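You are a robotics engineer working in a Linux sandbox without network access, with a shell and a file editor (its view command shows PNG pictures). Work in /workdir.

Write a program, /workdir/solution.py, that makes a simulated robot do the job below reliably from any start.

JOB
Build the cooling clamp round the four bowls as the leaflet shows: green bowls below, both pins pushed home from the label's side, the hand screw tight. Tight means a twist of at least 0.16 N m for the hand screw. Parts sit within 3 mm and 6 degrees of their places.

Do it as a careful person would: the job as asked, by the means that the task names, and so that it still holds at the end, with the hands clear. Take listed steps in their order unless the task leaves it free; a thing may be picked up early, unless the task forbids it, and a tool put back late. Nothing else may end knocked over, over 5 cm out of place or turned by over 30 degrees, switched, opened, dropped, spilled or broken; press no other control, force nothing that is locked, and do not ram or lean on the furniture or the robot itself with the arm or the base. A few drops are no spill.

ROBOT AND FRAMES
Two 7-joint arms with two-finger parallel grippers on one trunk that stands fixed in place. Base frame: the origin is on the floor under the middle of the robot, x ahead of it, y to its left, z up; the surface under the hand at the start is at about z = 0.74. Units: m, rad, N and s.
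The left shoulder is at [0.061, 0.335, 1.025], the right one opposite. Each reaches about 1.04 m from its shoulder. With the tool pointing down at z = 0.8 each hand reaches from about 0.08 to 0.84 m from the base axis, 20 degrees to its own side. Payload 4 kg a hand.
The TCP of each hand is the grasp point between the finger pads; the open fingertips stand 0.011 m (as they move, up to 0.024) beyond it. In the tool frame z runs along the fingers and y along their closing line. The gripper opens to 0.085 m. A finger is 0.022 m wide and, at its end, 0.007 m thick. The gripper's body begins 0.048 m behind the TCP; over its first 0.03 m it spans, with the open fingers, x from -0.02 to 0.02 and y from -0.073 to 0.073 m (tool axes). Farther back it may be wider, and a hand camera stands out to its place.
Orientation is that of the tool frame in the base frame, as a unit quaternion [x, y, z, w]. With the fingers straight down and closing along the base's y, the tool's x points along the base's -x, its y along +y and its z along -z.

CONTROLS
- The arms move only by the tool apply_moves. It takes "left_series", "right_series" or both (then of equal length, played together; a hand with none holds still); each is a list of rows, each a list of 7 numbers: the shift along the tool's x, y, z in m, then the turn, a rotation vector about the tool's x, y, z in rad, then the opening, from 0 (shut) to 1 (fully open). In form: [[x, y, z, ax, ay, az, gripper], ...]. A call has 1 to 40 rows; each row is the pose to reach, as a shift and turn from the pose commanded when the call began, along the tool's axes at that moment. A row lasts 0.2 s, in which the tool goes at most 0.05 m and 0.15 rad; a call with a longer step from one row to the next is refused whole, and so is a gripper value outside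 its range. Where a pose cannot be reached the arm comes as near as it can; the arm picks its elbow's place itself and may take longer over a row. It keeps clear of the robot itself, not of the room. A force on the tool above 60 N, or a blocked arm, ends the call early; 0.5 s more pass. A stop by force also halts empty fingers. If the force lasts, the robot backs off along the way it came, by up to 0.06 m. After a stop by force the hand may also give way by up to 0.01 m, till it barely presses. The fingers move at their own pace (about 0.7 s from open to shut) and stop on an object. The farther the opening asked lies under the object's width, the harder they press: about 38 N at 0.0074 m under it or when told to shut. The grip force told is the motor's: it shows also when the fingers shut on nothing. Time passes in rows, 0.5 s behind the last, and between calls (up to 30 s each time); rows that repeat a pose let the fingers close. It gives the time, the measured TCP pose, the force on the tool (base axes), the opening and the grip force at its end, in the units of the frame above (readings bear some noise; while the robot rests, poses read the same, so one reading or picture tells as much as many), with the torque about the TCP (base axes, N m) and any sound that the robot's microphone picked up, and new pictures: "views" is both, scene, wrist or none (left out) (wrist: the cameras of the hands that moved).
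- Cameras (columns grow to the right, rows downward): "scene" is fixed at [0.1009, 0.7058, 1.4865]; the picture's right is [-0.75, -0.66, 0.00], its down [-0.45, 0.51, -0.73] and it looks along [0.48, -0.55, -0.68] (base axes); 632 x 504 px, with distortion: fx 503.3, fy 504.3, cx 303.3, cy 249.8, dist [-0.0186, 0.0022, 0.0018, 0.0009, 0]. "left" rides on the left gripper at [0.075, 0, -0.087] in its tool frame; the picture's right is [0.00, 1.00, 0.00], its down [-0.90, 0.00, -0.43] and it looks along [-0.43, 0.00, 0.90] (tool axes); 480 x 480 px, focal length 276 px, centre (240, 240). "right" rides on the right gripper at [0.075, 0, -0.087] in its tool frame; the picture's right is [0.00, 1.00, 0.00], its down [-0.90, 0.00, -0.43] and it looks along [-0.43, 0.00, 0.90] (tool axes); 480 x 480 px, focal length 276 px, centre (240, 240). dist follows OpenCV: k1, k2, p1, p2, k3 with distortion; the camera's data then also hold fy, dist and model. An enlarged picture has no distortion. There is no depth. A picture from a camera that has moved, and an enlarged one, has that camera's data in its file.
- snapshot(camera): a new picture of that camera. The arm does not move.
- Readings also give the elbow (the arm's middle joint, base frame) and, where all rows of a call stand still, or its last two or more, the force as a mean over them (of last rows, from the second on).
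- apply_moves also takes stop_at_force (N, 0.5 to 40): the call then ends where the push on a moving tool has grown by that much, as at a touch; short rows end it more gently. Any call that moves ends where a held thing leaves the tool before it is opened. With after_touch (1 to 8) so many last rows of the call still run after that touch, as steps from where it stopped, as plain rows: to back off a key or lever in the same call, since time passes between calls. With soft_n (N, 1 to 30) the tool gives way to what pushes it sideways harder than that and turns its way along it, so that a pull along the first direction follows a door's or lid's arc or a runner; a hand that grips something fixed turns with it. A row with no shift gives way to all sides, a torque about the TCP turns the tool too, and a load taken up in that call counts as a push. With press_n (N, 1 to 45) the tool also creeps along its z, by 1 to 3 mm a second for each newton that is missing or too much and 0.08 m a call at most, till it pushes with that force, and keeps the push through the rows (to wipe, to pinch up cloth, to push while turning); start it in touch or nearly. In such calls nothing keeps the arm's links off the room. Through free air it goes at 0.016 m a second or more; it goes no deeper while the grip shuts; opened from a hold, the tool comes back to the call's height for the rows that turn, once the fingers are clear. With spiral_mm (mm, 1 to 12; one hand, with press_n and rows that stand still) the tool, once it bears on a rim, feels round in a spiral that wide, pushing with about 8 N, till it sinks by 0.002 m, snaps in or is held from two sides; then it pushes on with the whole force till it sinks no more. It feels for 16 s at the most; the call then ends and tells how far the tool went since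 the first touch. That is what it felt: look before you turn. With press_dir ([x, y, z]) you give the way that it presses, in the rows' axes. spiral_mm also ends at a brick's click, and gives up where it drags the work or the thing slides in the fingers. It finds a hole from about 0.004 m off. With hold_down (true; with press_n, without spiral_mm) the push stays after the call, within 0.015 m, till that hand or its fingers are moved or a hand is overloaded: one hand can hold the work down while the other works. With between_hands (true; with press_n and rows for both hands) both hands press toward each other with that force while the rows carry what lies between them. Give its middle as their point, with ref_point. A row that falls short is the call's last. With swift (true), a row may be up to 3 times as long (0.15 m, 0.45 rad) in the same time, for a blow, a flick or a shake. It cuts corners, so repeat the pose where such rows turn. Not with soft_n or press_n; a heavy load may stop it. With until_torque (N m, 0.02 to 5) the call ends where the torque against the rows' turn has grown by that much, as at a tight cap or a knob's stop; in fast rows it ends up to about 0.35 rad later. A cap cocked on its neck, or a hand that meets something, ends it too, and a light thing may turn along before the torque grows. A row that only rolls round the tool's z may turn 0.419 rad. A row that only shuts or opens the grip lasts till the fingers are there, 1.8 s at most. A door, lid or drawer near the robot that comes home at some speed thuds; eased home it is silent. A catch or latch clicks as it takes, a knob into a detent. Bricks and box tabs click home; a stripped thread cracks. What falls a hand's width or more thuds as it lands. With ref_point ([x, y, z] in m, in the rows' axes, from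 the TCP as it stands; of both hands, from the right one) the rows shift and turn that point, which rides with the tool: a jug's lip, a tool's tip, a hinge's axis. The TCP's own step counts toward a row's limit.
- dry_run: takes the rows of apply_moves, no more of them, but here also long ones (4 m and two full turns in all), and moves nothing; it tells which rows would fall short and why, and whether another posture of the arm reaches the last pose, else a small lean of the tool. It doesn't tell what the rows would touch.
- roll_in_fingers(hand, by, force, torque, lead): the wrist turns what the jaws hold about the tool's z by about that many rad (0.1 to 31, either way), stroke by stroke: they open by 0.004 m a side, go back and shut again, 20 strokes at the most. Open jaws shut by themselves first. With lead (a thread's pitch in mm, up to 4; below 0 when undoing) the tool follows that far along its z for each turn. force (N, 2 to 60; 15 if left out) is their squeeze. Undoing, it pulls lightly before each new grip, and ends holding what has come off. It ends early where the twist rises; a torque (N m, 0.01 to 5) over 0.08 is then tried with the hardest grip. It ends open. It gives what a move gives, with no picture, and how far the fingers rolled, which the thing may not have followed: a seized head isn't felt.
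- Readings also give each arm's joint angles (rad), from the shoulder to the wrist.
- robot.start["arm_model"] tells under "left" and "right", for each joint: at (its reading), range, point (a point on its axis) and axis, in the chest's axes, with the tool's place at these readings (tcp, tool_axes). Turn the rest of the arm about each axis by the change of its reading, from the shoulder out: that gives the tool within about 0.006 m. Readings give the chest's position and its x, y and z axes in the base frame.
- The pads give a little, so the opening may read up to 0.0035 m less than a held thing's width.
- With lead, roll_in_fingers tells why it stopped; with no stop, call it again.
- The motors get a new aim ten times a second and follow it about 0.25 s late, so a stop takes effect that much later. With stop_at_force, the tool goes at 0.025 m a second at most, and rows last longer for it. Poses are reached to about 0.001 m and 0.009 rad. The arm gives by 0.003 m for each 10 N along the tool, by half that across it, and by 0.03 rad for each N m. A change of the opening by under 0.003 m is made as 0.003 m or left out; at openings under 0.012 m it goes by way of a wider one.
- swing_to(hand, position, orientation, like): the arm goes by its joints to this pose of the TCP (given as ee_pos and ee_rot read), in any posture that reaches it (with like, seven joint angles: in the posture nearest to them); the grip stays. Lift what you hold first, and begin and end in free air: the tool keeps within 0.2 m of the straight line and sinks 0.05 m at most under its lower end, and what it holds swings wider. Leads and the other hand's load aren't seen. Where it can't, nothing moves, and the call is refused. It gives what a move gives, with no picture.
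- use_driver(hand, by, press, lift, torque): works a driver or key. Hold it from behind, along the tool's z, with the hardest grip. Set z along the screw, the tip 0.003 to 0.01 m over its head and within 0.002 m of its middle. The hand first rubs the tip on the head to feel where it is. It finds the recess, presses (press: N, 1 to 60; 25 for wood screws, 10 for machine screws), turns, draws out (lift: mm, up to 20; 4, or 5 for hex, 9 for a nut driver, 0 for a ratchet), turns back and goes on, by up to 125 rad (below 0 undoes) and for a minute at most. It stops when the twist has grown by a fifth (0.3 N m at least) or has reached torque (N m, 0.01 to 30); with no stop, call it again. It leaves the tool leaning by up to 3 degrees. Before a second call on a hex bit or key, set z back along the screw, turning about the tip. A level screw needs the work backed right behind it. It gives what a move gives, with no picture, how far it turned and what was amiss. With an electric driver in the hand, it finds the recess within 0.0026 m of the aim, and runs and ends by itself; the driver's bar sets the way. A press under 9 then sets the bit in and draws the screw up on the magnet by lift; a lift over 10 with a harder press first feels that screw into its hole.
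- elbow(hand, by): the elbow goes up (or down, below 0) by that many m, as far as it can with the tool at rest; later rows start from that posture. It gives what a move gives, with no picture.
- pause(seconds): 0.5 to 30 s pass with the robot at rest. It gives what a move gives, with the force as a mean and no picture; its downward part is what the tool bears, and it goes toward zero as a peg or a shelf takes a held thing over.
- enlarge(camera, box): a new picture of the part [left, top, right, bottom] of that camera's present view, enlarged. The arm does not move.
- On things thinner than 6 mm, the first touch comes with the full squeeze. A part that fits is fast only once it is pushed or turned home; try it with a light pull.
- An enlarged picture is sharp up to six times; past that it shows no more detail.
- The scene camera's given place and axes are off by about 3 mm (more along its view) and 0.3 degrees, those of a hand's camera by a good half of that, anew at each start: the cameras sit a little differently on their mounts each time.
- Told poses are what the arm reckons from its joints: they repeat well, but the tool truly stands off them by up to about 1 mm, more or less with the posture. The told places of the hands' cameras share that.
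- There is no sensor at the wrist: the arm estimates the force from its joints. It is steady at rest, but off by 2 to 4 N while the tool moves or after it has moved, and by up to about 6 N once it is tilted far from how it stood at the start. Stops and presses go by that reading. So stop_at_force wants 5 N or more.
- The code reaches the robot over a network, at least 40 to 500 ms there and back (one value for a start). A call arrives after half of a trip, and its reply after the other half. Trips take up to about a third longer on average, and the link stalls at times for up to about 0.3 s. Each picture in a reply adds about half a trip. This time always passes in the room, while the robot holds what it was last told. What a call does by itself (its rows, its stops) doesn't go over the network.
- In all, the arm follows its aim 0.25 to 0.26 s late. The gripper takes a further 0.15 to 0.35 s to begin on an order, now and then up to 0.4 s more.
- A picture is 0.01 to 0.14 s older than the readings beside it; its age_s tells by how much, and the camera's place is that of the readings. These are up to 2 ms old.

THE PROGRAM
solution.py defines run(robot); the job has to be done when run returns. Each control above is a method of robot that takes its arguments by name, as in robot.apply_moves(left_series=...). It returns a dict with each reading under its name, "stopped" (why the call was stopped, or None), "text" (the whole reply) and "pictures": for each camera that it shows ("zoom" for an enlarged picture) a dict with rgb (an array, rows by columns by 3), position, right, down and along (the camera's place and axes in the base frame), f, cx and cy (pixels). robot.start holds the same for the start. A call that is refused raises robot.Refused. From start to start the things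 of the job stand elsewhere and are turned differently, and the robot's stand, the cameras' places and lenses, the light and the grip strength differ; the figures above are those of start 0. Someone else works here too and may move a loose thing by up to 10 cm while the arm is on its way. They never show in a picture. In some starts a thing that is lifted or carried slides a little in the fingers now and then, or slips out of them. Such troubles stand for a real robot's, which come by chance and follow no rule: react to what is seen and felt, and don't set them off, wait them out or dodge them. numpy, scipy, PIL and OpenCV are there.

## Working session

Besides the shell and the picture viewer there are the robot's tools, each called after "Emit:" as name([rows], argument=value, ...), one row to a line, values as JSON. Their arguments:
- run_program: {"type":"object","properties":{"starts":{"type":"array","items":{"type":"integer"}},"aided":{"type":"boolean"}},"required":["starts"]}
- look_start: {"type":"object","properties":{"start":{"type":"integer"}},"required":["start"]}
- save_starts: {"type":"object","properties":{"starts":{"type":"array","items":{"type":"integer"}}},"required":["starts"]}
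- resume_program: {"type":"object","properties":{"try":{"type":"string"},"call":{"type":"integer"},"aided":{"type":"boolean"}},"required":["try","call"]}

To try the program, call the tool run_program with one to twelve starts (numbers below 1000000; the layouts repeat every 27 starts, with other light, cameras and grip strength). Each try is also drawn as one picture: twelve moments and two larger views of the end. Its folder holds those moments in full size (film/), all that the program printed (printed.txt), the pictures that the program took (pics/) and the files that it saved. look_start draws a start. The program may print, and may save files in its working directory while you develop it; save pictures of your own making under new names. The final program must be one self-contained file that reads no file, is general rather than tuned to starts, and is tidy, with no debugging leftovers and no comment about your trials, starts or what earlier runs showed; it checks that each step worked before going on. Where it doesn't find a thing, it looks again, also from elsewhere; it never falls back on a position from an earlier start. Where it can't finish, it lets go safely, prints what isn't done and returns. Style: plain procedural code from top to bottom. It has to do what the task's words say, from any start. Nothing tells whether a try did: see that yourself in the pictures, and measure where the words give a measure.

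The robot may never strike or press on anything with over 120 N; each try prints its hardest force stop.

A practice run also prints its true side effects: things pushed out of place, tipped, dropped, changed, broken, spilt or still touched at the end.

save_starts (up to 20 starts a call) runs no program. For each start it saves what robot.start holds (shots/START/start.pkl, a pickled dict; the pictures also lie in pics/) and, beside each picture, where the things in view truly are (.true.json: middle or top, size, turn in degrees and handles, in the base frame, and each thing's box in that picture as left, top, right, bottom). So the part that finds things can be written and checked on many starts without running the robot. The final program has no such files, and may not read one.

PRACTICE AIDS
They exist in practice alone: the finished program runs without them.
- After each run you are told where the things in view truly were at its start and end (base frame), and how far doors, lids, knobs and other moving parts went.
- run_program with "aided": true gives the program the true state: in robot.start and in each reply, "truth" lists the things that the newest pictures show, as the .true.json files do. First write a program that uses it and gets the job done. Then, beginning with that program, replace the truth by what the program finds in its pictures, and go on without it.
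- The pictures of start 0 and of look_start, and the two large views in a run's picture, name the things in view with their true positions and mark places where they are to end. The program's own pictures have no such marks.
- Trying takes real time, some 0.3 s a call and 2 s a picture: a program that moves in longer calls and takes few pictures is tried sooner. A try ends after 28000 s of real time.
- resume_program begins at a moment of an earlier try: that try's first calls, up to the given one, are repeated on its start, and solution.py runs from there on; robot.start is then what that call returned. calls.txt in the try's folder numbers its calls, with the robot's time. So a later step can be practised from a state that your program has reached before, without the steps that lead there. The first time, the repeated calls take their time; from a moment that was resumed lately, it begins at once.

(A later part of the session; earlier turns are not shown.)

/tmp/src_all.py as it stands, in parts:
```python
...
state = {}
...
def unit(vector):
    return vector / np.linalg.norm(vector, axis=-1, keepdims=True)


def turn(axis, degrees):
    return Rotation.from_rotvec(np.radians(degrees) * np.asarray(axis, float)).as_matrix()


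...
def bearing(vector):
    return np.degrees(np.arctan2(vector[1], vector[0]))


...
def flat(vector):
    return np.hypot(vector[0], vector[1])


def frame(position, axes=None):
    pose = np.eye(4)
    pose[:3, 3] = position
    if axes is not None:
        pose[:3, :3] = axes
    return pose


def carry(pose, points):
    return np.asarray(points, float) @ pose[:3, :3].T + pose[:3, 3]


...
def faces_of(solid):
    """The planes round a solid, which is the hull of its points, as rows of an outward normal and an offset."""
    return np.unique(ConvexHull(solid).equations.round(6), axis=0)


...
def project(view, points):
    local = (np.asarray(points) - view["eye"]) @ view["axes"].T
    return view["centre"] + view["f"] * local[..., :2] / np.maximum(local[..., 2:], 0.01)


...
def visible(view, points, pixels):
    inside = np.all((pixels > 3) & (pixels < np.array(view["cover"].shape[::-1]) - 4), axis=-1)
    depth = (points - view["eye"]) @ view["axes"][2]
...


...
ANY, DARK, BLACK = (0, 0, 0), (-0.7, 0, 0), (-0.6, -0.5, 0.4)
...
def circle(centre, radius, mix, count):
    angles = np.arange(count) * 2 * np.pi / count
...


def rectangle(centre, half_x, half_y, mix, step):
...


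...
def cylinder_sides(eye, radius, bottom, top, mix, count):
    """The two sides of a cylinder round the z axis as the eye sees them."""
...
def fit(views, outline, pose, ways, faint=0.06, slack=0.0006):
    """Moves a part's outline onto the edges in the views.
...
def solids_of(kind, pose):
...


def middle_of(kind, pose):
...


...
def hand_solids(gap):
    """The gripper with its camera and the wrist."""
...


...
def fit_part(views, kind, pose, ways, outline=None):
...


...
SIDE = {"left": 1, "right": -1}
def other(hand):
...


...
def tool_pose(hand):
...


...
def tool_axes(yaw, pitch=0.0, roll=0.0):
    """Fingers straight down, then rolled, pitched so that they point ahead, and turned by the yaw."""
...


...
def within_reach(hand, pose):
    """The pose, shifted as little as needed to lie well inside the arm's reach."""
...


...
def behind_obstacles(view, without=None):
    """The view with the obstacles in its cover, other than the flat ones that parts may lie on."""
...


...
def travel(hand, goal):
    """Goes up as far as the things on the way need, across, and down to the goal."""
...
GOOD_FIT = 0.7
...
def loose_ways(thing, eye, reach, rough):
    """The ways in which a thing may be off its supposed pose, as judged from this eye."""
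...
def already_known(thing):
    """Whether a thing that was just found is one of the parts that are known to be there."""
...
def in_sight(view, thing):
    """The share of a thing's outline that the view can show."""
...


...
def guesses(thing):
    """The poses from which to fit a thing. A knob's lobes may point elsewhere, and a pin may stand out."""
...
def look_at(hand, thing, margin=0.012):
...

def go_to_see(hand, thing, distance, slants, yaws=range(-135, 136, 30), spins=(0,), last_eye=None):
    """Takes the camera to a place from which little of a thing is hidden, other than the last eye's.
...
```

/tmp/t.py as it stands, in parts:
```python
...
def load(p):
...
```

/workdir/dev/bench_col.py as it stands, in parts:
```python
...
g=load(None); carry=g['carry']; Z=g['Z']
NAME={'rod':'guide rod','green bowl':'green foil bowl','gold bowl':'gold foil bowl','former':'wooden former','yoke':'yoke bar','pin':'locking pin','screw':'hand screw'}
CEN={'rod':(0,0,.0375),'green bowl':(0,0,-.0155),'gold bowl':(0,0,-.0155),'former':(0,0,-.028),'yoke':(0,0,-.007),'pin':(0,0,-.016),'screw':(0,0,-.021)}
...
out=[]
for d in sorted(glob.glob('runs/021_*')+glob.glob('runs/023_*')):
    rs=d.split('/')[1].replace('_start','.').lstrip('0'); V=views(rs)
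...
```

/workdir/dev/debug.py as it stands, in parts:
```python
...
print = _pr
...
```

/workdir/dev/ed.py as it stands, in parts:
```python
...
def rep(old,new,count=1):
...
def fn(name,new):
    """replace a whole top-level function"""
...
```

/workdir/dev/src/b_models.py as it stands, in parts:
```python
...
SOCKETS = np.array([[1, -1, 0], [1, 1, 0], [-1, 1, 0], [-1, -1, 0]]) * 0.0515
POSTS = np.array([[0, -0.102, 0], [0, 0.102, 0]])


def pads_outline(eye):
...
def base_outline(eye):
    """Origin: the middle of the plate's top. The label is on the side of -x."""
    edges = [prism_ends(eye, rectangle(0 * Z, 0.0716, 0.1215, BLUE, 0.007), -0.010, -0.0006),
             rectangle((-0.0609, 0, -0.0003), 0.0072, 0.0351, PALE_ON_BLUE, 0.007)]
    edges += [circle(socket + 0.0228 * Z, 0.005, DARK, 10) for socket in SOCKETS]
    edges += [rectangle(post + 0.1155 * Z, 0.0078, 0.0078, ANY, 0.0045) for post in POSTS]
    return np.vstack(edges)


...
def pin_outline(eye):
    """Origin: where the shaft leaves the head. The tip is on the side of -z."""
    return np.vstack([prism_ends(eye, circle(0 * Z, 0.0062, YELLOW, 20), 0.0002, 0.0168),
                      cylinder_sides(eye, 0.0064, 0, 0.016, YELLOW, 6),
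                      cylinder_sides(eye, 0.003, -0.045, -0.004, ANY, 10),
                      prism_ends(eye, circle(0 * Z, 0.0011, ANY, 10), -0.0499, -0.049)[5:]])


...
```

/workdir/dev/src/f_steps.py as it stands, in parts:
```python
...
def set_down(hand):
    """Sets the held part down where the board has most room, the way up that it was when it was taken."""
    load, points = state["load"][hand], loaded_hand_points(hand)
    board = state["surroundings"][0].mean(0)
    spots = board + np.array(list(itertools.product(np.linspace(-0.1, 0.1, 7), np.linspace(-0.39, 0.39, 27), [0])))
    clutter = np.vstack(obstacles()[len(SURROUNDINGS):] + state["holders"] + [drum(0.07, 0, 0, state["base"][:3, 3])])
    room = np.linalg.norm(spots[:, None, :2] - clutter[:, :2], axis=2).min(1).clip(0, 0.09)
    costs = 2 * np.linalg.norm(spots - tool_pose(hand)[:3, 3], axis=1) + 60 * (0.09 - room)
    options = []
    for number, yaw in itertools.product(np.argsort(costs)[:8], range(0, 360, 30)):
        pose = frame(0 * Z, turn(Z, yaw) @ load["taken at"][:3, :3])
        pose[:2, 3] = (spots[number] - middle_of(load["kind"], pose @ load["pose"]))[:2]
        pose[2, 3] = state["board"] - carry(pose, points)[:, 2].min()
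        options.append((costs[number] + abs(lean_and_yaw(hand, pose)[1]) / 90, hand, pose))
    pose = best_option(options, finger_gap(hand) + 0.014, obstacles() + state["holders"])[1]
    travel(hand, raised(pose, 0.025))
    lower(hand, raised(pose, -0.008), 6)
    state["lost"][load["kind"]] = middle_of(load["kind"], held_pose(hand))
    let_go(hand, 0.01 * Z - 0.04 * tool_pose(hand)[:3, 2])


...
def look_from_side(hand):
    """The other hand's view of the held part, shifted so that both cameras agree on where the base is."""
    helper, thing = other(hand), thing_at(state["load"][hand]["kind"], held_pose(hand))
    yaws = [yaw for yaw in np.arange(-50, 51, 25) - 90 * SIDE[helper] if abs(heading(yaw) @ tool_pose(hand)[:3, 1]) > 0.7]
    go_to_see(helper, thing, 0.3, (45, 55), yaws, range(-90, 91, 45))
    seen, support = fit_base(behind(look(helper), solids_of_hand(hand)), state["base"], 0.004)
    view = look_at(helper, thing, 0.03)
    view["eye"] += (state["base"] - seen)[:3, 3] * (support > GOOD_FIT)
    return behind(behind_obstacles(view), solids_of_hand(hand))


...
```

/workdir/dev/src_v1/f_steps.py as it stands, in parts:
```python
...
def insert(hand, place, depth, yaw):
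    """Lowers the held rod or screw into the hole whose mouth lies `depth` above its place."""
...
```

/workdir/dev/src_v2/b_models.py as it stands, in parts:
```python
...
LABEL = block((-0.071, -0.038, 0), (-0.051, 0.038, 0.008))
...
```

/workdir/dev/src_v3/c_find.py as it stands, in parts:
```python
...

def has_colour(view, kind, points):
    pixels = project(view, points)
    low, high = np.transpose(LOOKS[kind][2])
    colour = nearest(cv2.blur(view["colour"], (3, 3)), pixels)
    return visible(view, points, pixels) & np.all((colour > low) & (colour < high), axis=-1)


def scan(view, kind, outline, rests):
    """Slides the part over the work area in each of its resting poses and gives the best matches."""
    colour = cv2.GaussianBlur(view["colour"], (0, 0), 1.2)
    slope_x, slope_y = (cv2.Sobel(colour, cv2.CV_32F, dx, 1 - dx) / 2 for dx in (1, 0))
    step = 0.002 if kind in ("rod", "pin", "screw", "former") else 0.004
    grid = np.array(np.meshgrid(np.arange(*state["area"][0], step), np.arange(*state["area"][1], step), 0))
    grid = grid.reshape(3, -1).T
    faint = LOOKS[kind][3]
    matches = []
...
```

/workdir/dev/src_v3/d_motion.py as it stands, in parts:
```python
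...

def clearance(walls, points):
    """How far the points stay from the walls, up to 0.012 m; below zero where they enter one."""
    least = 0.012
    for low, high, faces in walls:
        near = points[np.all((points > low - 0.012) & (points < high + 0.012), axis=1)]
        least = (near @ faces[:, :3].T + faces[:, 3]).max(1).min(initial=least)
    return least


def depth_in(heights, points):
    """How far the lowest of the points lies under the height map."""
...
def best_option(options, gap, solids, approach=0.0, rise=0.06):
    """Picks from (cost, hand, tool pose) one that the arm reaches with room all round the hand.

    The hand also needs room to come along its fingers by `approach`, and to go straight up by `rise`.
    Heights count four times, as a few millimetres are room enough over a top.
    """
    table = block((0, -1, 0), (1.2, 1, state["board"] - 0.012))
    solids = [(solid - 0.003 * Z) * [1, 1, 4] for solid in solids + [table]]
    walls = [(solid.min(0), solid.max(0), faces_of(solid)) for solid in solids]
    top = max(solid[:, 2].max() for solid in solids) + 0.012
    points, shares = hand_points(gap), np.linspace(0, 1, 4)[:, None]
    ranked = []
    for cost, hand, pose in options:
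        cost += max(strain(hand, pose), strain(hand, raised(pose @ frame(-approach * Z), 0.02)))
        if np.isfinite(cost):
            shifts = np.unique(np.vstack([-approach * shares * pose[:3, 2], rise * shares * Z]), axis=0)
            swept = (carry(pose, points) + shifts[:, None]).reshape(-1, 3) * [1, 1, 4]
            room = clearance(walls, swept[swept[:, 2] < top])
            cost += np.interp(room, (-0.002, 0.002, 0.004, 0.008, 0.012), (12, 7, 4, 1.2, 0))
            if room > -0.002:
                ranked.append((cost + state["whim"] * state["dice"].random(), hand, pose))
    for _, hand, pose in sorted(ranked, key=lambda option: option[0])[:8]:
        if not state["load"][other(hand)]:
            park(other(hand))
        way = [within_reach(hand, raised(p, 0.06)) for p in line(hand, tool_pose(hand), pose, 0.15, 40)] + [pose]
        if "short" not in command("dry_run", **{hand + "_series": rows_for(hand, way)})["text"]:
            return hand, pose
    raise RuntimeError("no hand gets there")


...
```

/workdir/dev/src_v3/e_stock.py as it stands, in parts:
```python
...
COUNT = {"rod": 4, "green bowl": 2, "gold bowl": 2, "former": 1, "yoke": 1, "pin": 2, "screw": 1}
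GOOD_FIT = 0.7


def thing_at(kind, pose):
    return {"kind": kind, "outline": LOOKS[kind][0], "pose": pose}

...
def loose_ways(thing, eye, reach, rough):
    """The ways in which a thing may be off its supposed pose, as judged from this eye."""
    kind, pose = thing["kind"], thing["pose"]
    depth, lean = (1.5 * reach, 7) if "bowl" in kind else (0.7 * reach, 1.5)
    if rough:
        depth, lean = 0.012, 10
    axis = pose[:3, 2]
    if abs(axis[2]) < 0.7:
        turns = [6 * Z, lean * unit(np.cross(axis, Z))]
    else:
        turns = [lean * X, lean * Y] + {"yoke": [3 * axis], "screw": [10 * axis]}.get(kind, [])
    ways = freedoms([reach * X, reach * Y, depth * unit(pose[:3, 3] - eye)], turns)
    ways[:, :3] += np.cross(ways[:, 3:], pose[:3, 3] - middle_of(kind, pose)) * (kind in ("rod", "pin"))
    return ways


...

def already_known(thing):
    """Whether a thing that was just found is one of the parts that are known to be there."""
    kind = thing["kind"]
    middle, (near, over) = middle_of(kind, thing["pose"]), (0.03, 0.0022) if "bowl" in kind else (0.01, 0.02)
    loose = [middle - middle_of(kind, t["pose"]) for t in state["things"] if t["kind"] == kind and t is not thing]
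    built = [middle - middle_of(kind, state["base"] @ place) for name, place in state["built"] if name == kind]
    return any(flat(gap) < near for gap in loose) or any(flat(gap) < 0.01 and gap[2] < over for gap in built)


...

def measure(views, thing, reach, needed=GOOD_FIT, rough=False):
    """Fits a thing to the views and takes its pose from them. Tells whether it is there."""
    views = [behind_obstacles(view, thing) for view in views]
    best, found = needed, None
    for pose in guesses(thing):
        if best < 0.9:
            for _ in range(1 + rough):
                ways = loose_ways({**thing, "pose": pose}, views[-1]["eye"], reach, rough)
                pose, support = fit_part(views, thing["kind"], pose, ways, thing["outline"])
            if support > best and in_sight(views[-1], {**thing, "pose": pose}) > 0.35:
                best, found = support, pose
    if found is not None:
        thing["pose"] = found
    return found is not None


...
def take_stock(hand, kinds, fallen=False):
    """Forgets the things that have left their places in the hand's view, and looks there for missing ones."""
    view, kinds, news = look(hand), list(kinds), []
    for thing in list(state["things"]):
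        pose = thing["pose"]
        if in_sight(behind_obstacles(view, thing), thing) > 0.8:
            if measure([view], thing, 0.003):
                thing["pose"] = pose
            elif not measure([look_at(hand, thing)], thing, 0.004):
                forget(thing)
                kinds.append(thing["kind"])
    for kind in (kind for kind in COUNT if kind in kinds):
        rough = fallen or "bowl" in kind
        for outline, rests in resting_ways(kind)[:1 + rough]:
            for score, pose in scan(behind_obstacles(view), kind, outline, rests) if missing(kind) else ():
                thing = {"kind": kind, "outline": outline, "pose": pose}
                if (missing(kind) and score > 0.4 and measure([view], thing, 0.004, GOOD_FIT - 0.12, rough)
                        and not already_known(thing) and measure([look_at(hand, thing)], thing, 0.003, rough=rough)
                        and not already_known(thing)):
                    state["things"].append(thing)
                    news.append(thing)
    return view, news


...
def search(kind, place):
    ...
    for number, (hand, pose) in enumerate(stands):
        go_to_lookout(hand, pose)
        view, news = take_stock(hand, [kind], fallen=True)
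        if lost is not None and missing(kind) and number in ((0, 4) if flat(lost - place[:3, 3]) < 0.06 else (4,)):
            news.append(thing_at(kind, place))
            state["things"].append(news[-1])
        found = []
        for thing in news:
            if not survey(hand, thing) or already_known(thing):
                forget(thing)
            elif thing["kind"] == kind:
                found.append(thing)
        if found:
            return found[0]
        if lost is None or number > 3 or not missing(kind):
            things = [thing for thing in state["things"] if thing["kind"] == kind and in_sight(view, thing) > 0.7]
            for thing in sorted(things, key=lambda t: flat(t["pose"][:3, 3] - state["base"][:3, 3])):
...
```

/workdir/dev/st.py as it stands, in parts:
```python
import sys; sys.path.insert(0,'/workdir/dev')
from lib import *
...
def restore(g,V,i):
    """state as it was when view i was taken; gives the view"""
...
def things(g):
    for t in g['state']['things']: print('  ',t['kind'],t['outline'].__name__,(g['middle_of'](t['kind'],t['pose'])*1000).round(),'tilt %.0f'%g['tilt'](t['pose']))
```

View /tmp/a.png

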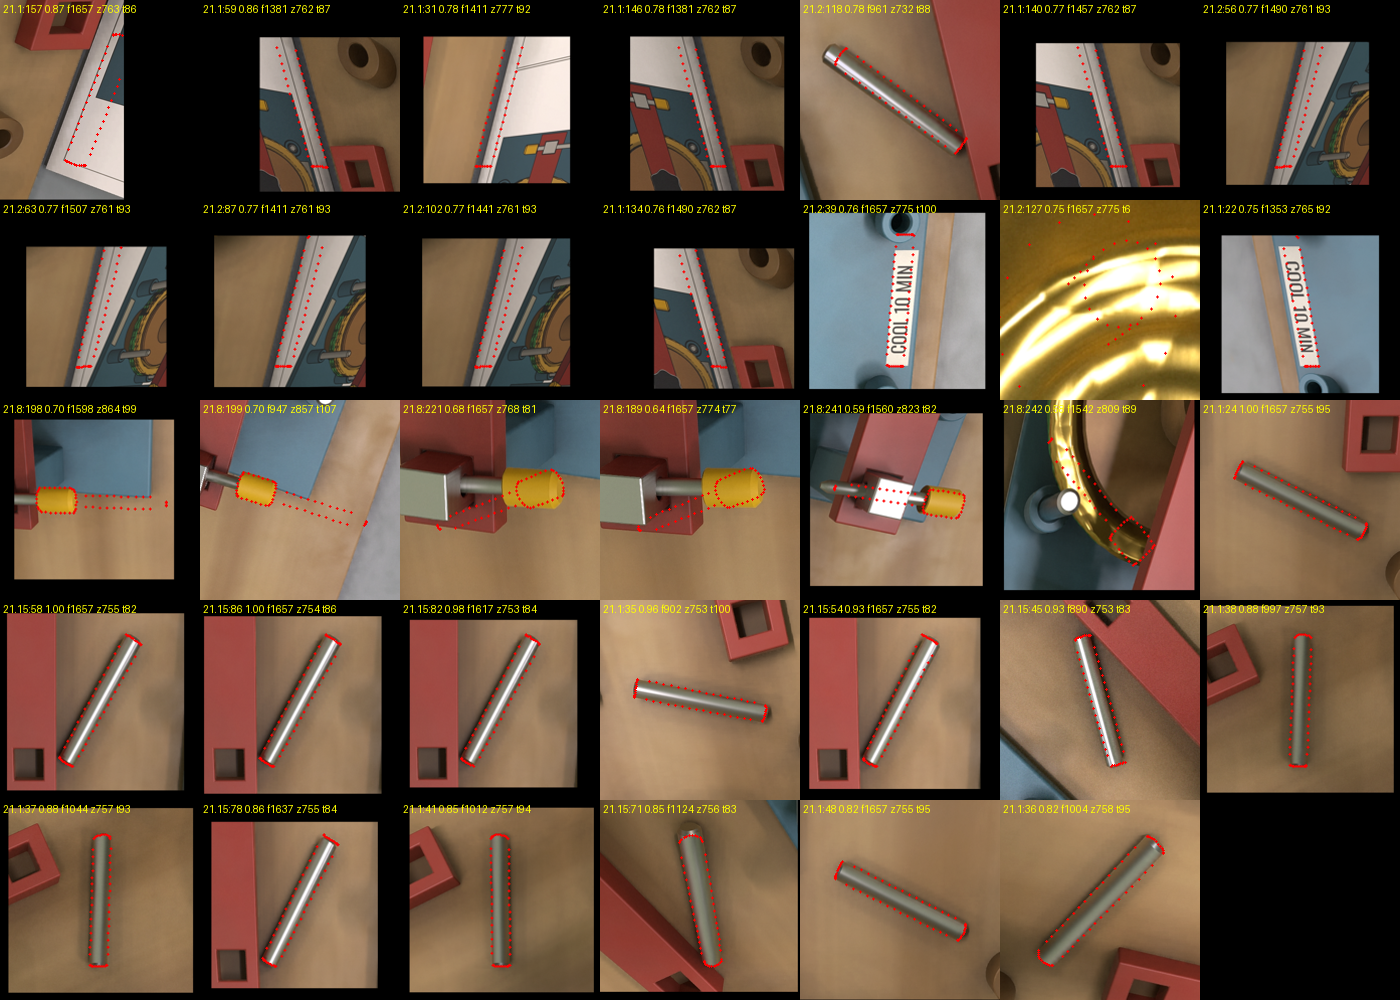

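```bash
cd /workdir && python3 - <<'E'
import sys; sys.path.insert(0,'dev')
from ed import *
rep("cylinder_sides(eye, 0.003, -0.045, -0.004, ANY, 10)","cylinder_sides(eye, 0.003, -0.045, -0.004, ANY, 13)")
rep('''def scan(view, kind, outline, rests):''','''def has_body(view, kind, pose):
    """Tells the round parts apart, whose outlines are much alike, by the colour inside the outline."""
    if kind not in BODIES:
        return True
    rings, share = BODIES[kind]
    points = carry(pose, np.vstack([circle(height * Z, radius, ANY, 16)[:, :3] for radius, height in rings]))
    return has_colour(view, kind, points).sum() >= share * visible(view, points, project(view, points)).sum()


def scan(view, kind, outline, rests):''')
rep('''

def has_colour(view''','''
# Rings (radius, height) on the round parts, and the share of them that has to show the part's colour.
BODIES = {"green bowl": (((0.058, -0.002), (0.048, -0.002)), 0.4), "gold bowl": (((0.058, -0.002), (0.048, -0.002)), 0.4),
          "former": (((0.01, -0.002), (0.03, -0.027), (0.044, -0.027)), 0.8)}


def has_colour(view''')
fn('hand_points','''
def surface_points(solid):
    """Points all over a solid, a few millimetres apart."""
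    steps = [np.linspace(low, high, 2 + int((high - low) / 0.007)) for low, high in zip(solid.min(0), solid.max(0))]
    grid, faces = np.array(np.meshgrid(*steps)).reshape(3, -1).T, faces_of(solid)
    heights = grid @ faces[:, :3].T + faces[:, 3]
    moved = grid - heights.max(1, keepdims=True) * faces[heights.argmax(1), :3]
    return np.vstack([solid, moved[np.abs(heights.max(1) + 0.0025) < 0.0026]])


def hand_points(gap, load=()):
    """Points all over the hand and the solids that it carries, in the tool's frame."""
    return np.vstack([surface_points(solid) for solid in hand_solids(gap) + list(load)])
''')
fn('clearance','''
def clearance(walls, points):
    """How far the points stay from the walls, up to 0.012 m; below zero where they enter one."""
    least, first, last = 0.012, points.min(0, initial=9), points.max(0, initial=-9)
    for low, high, faces in walls:
        if np.all((last > low - 0.012) & (first < high + 0.012)):
            near = points[np.all((points > low - 0.012) & (points < high + 0.012), axis=1)]
            least = (near @ faces[:, :3].T + faces[:, 3]).max(1).min(initial=least)
    return least
''')
rep('''(-0.002, 0.002, 0.004, 0.008, 0.012), (12, 7, 4, 1.2, 0))
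            if room > -0.002:''','''(-0.001, 0.002, 0.004, 0.008, 0.012), (12, 7, 4, 1.2, 0))
            if room > -0.001:''')
rep('''            park(other(hand))
        way =''','''            park(other(hand), pose)
        way =''')
fn('park','''
def park(hand, wanted=None):
    """Takes the hand up and to its own side, away from the base and from the pose wanted for the other hand."""
    side = SIDE[hand]
    border = 0.0 if state["base"] is None else side * state["base"][1, 3]
    if wanted is not None:
        border = max(border, *(side * carry(wanted, [0 * Z, -0.3 * Z])[:, 1] + 0.02))
    if side * tool_pose(hand)[1, 3] < border + 0.25 or tool_pose(hand)[2, 3] < state["board"] + 0.2:
        travel(hand, within_reach(hand, frame((0.52, side * (border + 0.38), state["board"] + 0.28), tool_axes(45 * side))))
''')
rep('''    park(other(hand))
    state["opening"][hand] = 1.0
    travel(hand, pose)''','''    park(other(hand), pose)
    state["opening"][hand] = 1.0
    travel(hand, pose)''')

rep('''    if rough:
        depth, lean = 0.012, 10
''','''    if thing.get("lies flat"):
        depth, lean = 0.0005, 0.3
    elif rough:
        depth, lean = 0.012, 10
''')
fn('already_known','''
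def is_new(thing):
    """Whether a find is something else than the leaflet, the label or one of the parts that are known to be there."""
    kind = thing["kind"]
    middle, (near, over) = middle_of(kind, thing["pose"]), (0.03, 0.0022) if "bowl" in kind else (0.01, 0.02)
    loose = [middle - middle_of(kind, t["pose"]) for t in state["things"] if t["kind"] == kind and t is not thing]
    built = [middle - middle_of(kind, state["base"] @ place) for name, place in state["built"] if name == kind]
    leaflet = np.vstack(state["surroundings"][1:])
    return not (any(flat(gap) < near for gap in loose) or any(flat(gap) < 0.01 and gap[2] < over for gap in built)
                or np.all(((middle > leaflet.min(0) - 0.007) & (middle < leaflet.max(0)))[:2])
                or kind == "rod" and flat(middle - carry(state["base"], LABEL)) < 0.012)
''')
rep("POSTS = np.array([[0, -0.102, 0], [0, 0.102, 0]])\n","POSTS = np.array([[0, -0.102, 0], [0, 0.102, 0]])\nLABEL = (-0.0609, 0, -0.0003)\n")
rep("rectangle((-0.0609, 0, -0.0003), 0.0072","rectangle(LABEL, 0.0072")
rep('''                        and not already_known(thing) and measure([look_at(hand, thing)], thing, 0.003, rough=rough)
                        and not already_known(thing)):''','''                        and is_new(thing) and measure([look_at(hand, thing)], thing, 0.003, rough=rough) and is_new(thing)):''')
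rep("if not survey(hand, thing) or already_known(thing):","if not (survey(hand, thing) and is_new(thing)):")
fn('measure','''
def measure(views, thing, reach, needed=GOOD_FIT, rough=False):
    """Fits a thing to the views and takes its pose from them. Gives how well it fits, or 0 if it is not there."""
    views = [behind_obstacles(view, thing) for view in views]
    best = 0.0
    for pose in guesses(thing):
        if best < 0.9:
            for _ in range(1 + rough):
                ways = loose_ways({**thing, "pose": pose}, views[-1]["eye"], reach, rough)
                pose, support = fit_part(views, thing["kind"], pose, ways, thing["outline"])
            if (support > max(best, needed) and in_sight(views[-1], {**thing, "pose": pose}) > 0.35
                    and has_body(views[-1], thing["kind"], pose)):
                best, thing["pose"] = support, pose
    return best
''')
fn('survey','''
def ground_under(point):
    """The height of the plate, the board or the table there."""
    tops = [solid[:, 2].max() for solid in (solids_of("base", state["base"])[0], state["surroundings"][0])
            if np.all(faces_of(solid) @ [*point[:2], solid[:, 2].mean(), 1] < 0)]
    return max(tops, default=state["board"] - 0.012)


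def lookalikes(thing, eye):
    """Poses that one view cannot tell from the thing's, each with whether the thing lies flat in it."""
    kind, pose = thing["kind"], thing["pose"]
    middle, axis = middle_of(kind, pose), pose[:3, 2]
    if "bowl" in kind:
        return [(pose, False), (frame(pose[:3, 3], turn(unit(eye - pose[:3, 3]), 180) @ pose[:3, :3]), False)]
    if kind not in LYING or abs(axis[2]) > 0.85:
        return [(pose, False)]
    height, lean = LYING[kind]
    poses = [frame(0 * Z, turn(Z, bearing(axis)) @ turn(Y, lean + change)) for change in (0, 12, -12)]
    poses = [frame(middle - middle_of(kind, turned)) @ turned for turned in poses]
    sight = (middle - eye) / (middle - eye)[2]
    ground = ground_under(middle + (state["board"] - middle[2]) * sight)
    lowered = frame((ground + height - poses[0][2, 3]) * sight) @ poses[0]
    return [(lowered, True)] + [(turned, False) for turned in [pose] + poses]


def survey(hand, thing):
    """Measures a thing that may lie anyhow, from two sides. Tells whether it is there."""
    views = []
    for hand in (hand, hand, other(hand), other(hand)):
        if len(views) < 2:
            with contextlib.suppress(RuntimeError):
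                go_to_see(hand, thing, 0.26, (0, 15, 28), last_eye=views[0]["eye"] if views else None)
                views.append(look_at(hand, thing, 0.03))
                if len(views) == 1 and not measure(views, thing, 0.005, GOOD_FIT - 0.12, rough=True):
                    return False
    fits = []
    for pose, lies_flat in lookalikes(thing, views[0]["eye"]) if len(views) == 2 else ():
        thing.update({"pose": pose, "lies flat": lies_flat})
        if support := measure(views, thing, 0.004, GOOD_FIT - 0.04, rough=True):
            fits.append((support + 0.08 * lies_flat, dict(thing)))
    thing.update(max(fits, key=lambda fit: fit[0], default=(0, {}))[1])
    return bool(fits)
''')
rep('''GOOD_FIT = 0.7
''','''GOOD_FIT = 0.7

# How the small parts lie on flat ground: the height of their origin (m) and the lean of their axis (degrees).
LYING = {"rod": (0.005, 90), "pin": (0.0065, 85.6), "screw": (0.022, 63)}
''')
E
cat > /tmp/t1.py <<'E'
import sys,time; sys.path.insert(0,'/workdir/dev')
from st import *
g=load(None); carry=g['carry']
NAME={'rod':'guide rod','green bowl':'green foil bowl','gold bowl':'gold foil bowl','former':'wooden former','yoke':'yoke bar','pin':'locking pin','screw':'hand screw'}
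CEN={'rod':(0,0,.0375),'green bowl':(0,0,-.0155),'gold bowl':(0,0,-.0155),'former':(0,0,-.028),'yoke':(0,0,-.007),'pin':(0,0,-.016),'screw':(0,0,-.021)}
for d in sorted(glob.glob('runs/021_*')):
    rs=d.split('/')[1].replace('_start','.').lstrip('0'); V=views(rs)
    for i,r in enumerate(V[:-1]):
        if 'survey' in r['who'] and 'survey' in V[i+1]['who'] and any(f[6].startswith('measure<survey') for f in V[i+1]['fits']) and len(r['fits'])>=4 and np.allclose(r['fits'][-1][3],V[i+1]['fits'][-1][3]):
            v2=restore(g,V,i+1); v1=restore(g,V,i); kind,ol,p0=r['fits'][0][:3]
            th=min([t for t in g['state']['things'] if t['kind']==kind],key=lambda t:np.linalg.norm(t['pose']-p0))
            q=[v1,v2]; g['go_to_see']=lambda *a,**k:None; g['look_at']=lambda *a,**k:q.pop(0)
            t0=time.time(); sup=[]; M=g['measure']
            def m(*a,**k): sup.append(M(*a,**k)); return sup[-1]
            g['measure']=m; ok=g['survey']('left',th); g['measure']=M; c=carry(th['pose'],CEN[kind])
            T=min([t for t in V[i+1]['truth'] if t['name']==NAME[kind]],key=lambda t:np.linalg.norm(c-t['centre']),default=None)
            print(rs,i,kind,ok,ok and g['is_new'](th),'flat' if th.get('lies flat') and ok else '',np.round(sup,2),'tilt %.0f'%g['tilt'](th['pose']),T and ((c-T['centre'])*1000).round(1),T and (round(T['centre'][2]*1000),T['tilt']),'%.1fs'%(time.time()-t0))
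E
python3 /tmp/t1.py
```

```text
21.1 25 rod True True  [0.93 0.68 0.79 0.66 0.77 0.76] tilt 88 [-0.6 -0.5 -2.5] (757, 90) 0.6s
21.1 35 rod True True flat [0.93 0.85 0.77 0.88 0.88 0.82] tilt 90 [-1.  -0.3 -0.2] (757, 90) 0.6s
21.1 90 rod True True  [0.98 0.68 0.78 0.79 0.79 0.66] tilt 99 [ 0.8 -1.8 -2.2] (762, 99) 0.6s
21.1 108 rod True True  [0.98 0.   0.88 0.86 0.87 0.87] tilt 90 [ 0.1 -1.4 -3.3] (757, 90) 0.5s
21.10 130 pin True True flat [0.92 0.88 0.88 0.88 0.72 0.82] tilt 86 [ 2.2 -0.9 -0.7] (757, 4) 0.5s
21.10 140 pin True True flat [0.87 0.86 0.81 0.9  0.89 0.79] tilt 86 [ 1.7 -0.4 -0.6] (757, 4) 0.5s
21.10 146 pin True True  [0.89 0.69 0.93 0.87 0.   0.76] tilt 85 [ 1.5 -1.1 -0.4] (757, 4) 0.5s
21.10 152 pin True True flat [0.86 0.81 0.75 0.75 0.86 0.73] tilt 86 [ 1.3 -0.5  0.9] (757, 4) 0.5s
21.12 154 pin True True  [0.76 0.73 0.7  0.69 0.69 0.83] tilt 69 [-2.8 -1.6 -7. ] (757, 4) 0.6s
21.13 83 gold bowl True True  [1.   1.   0.67] tilt 1 [ 0.3 -0.7 -0.9] (769, 0) 0.3s
21.13 141 pin True True flat [0.87 0.81 0.79 0.79 0.78 0.8 ] tilt 86 [ 1.   0.2 -0.8] (757, 4) 0.5s
21.13 147 pin True True  [0.86 0.77 0.79 0.75 0.85 0.8 ] tilt 85 [ 2.1  0.1 -1.2] (757, 4) 0.6s
21.13 157 pin True True flat [0.92 0.75 0.81 0.78 0.81 0.79] tilt 86 [ 0.8  0.7 -0.6] (757, 4) 0.6s
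21.15 45 rod True True  [0.93 0.   0.85 0.88 0.83 0.69] tilt 89 [ 1.1  0.7 -3.4] (757, 90) 0.6s
21.16 108 yoke True True  [0.84 0.84] tilt 1 [-0.7  0.1  0.3] (747, 180) 0.2s
21.16 123 pin True True flat [1.   0.95 0.9  0.91 0.91 0.9 ] tilt 86 [-0.7  0.3 -0.8] (745, 26) 0.6s
21.16 142 pin True True flat [0.86 0.9  0.82 0.82 0.9  0.82] tilt 85 [-0.6  0.4  0.2] (757, 4) 0.6s
21.16 154 pin True True flat [0.7  0.84 0.74 0.74 0.72 0.69] tilt 86 [-0.3  0.6 -0.1] (757, 4) 0.6s
21.16 160 pin True True flat [0.83 0.92 0.   0.79 0.   0.79] tilt 86 [-0.2  0.  -0.3] (757, 4) 0.5s
21.16 164 pin True True flat [0.89 0.83 0.   0.   0.   0.67] tilt 86 [-0.1  0.3  0.5] (757, 4) 0.5s
21.16 170 pin True True flat [0.86 0.85 0.86 0.86 0.86 0.87] tilt 86 [-0.9  0.9 -0.1] (757, 4) 0.5s
21.16 176 pin True True flat [0.81 0.89 0.79 0.79 0.88 0.79] tilt 86 [-0.4  0.2  0.1] (757, 4) 0.5s
21.16 182 pin True True flat [0.89 0.9  0.79 0.8  0.7  0.83] tilt 86 [-1.   0.1  0.4] (757, 4) 0.5s
21.16 188 pin True True flat [0.86 0.9  0.86 0.91 0.9  0.81] tilt 85 [-0.6  1.  -0.3] (757, 4) 0.5s
21.17 96 former False False  [0.] tilt 10 [-186.1  447.9   -3.2] (780, 0) 0.1s
21.17 107 former False False  [0.] tilt 10 [-220.8  410.5   67.6] (780, 0) 0.1s
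21.17 148 former False False  [0.] tilt 17 [-220.7  420.4   26.2] (780, 0) 0.1s
21.18 154 pin True True flat [0.9  0.9  0.85 0.84 0.85 0.85] tilt 86 [ 0.1  0.6 -0. ] (757, 4) 0.5s
21.18 164 pin True True flat [0.84 0.83 0.82 0.81 0.81 0.81] tilt 86 [-0.3  0.6  0.5] (757, 4) 0.5s
21.18 174 pin True True flat [0.81 0.8  0.77 0.79 0.8  0.79] tilt 86 [-0.3  0.8  0.4] (757, 4) 0.5s
21.18 180 pin True True flat [0.9  0.84 0.87 0.88 0.89 0.83] tilt 86 [-0.2  0.5 -0. ] (757, 4) 0.5s
21.18 186 pin True True flat [0.83 0.7  0.71 0.72 0.71 0.7 ] tilt 86 [-0.1 -1.2 -0. ] (757, 4) 0.6s
21.18 192 pin False False  [0.73 0.   0.   0.   0.   0.  ] tilt 74 [-0.1 -1.1 -8.1] (757, 4) 0.5s
21.18 196 pin True True flat [0.63 0.7  0.7  0.69 0.71 0.78] tilt 86 [-0.5  0.9 -0.2] (757, 4) 0.5s
21.18 202 pin True True flat [0.81 0.81 0.86 0.85 0.76 0.81] tilt 86 [-0.4  0.2  0.5] (757, 4) 0.5s
21.2 40 rod False False  [0.68 0.   0.   0.   0.   0.  ] tilt 78 [-114.2   44.3   -7.8] (799, 0) 0.5s
21.2 118 rod True True flat [0.78 0.91 0.   0.   0.76 0.  ] tilt 90 [ 1.  -0.1 -1.7] (757, 90) 0.6s
21.2 122 rod False False  [0.63 0.  ] tilt 9 [ 2.3  5.9 11.9] (789, 0) 0.2s
21.2 132 rod False False  [0.58 0.  ] tilt 6 [-86.  324.6  -2.9] (799, 0) 0.2s
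21.2 136 rod True True  [0.65 0.89] tilt 0 [-0.2  0.2 -0.5] (789, 0) 0.2s
21.4 59 green bowl True True  [0.96 0.94 0.94] tilt 3 [ 0.2  1.2 -1.6] (770, 1) 0.3s
21.4 82 gold bowl False False  [0.] tilt 0 [-87.1 -73.4  -2.6] (790, 46) 0.1s
21.4 101 gold bowl False False  [0.95 0.   0.  ] tilt 49 [-11.6 -12.5   2.1] (789, 45) 0.3s
21.4 116 gold bowl False False  [1. 0. 0.] tilt 21 [-0.9  7.  -1.3] (779, 0) 0.2s
21.4 129 gold bowl True True  [0.97 1.   0.  ] tilt 5 [-3.5  1.7  3.2] (779, 0) 0.2s
21.4 134 gold bowl False False  [0.91 0.   0.  ] tilt 48 [-12.4 -12.   -0. ] (789, 45) 0.3s
21.4 146 gold bowl True True  [0.96 0.   0.97] tilt 8 [-1.2  1.4 -5.4] (779, 0) 0.2s
21.4 153 gold bowl True True  [0.67 0.85 0.94] tilt 2 [-0.4 -0.   0.1] (779, 0) 0.2s
21.4 162 gold bowl True True  [1.   0.   0.84] tilt 44 [ 0.6 -0.2 -0.1] (789, 45) 0.3s
21.4 184 gold bowl True True  [0.97 0.   0.81] tilt 44 [ 0.3  0.1 -0.2] (789, 45) 0.3s
21.8 150 pin True True  [0.84 0.   0.9  0.81 0.91 0.82] tilt 93 [-0.5  1.7  0.1] (767, 0) 0.5s
21.8 169 pin True True flat [0.86 0.85 0.86 0.83 0.68 0.85] tilt 86 [-0.4  0.5  0.2] (757, 4) 0.5s
21.8 192 pin True True  [0.74 0.   0.73 0.83 0.83 0.  ] tilt 91 [ 0.1  0.9 -0.6] (862, 1) 0.8s
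21.8 199 pin False False  [0.65 0.   0.   0.   0.   0.  ] tilt 74 [-48.1   3.5  -8.3] (863, 1) 0.6s
21.8 210 pin True True  [0.9  0.   0.82 0.82 0.82 0.82] tilt 89 [ 0.4  1.1 -0.9] (863, 1) 1.0s
21.8 224 pin True True  [0.79 0.   0.72 0.9  0.9  0.72] tilt 91 [-0.2  1.   0.9] (862, 1) 0.6s
21.8 231 pin True True  [0.88 0.   0.92 0.92 0.9  0.9 ] tilt 88 [ 0.1 -0.   1.8] (863, 2) 0.7s
21.8 243 pin True True  [0.92 0.   0.88 0.88 0.86 0.74] tilt 92 [ 0.3  1.1 -1. ] (862, 1) 1.0s
```

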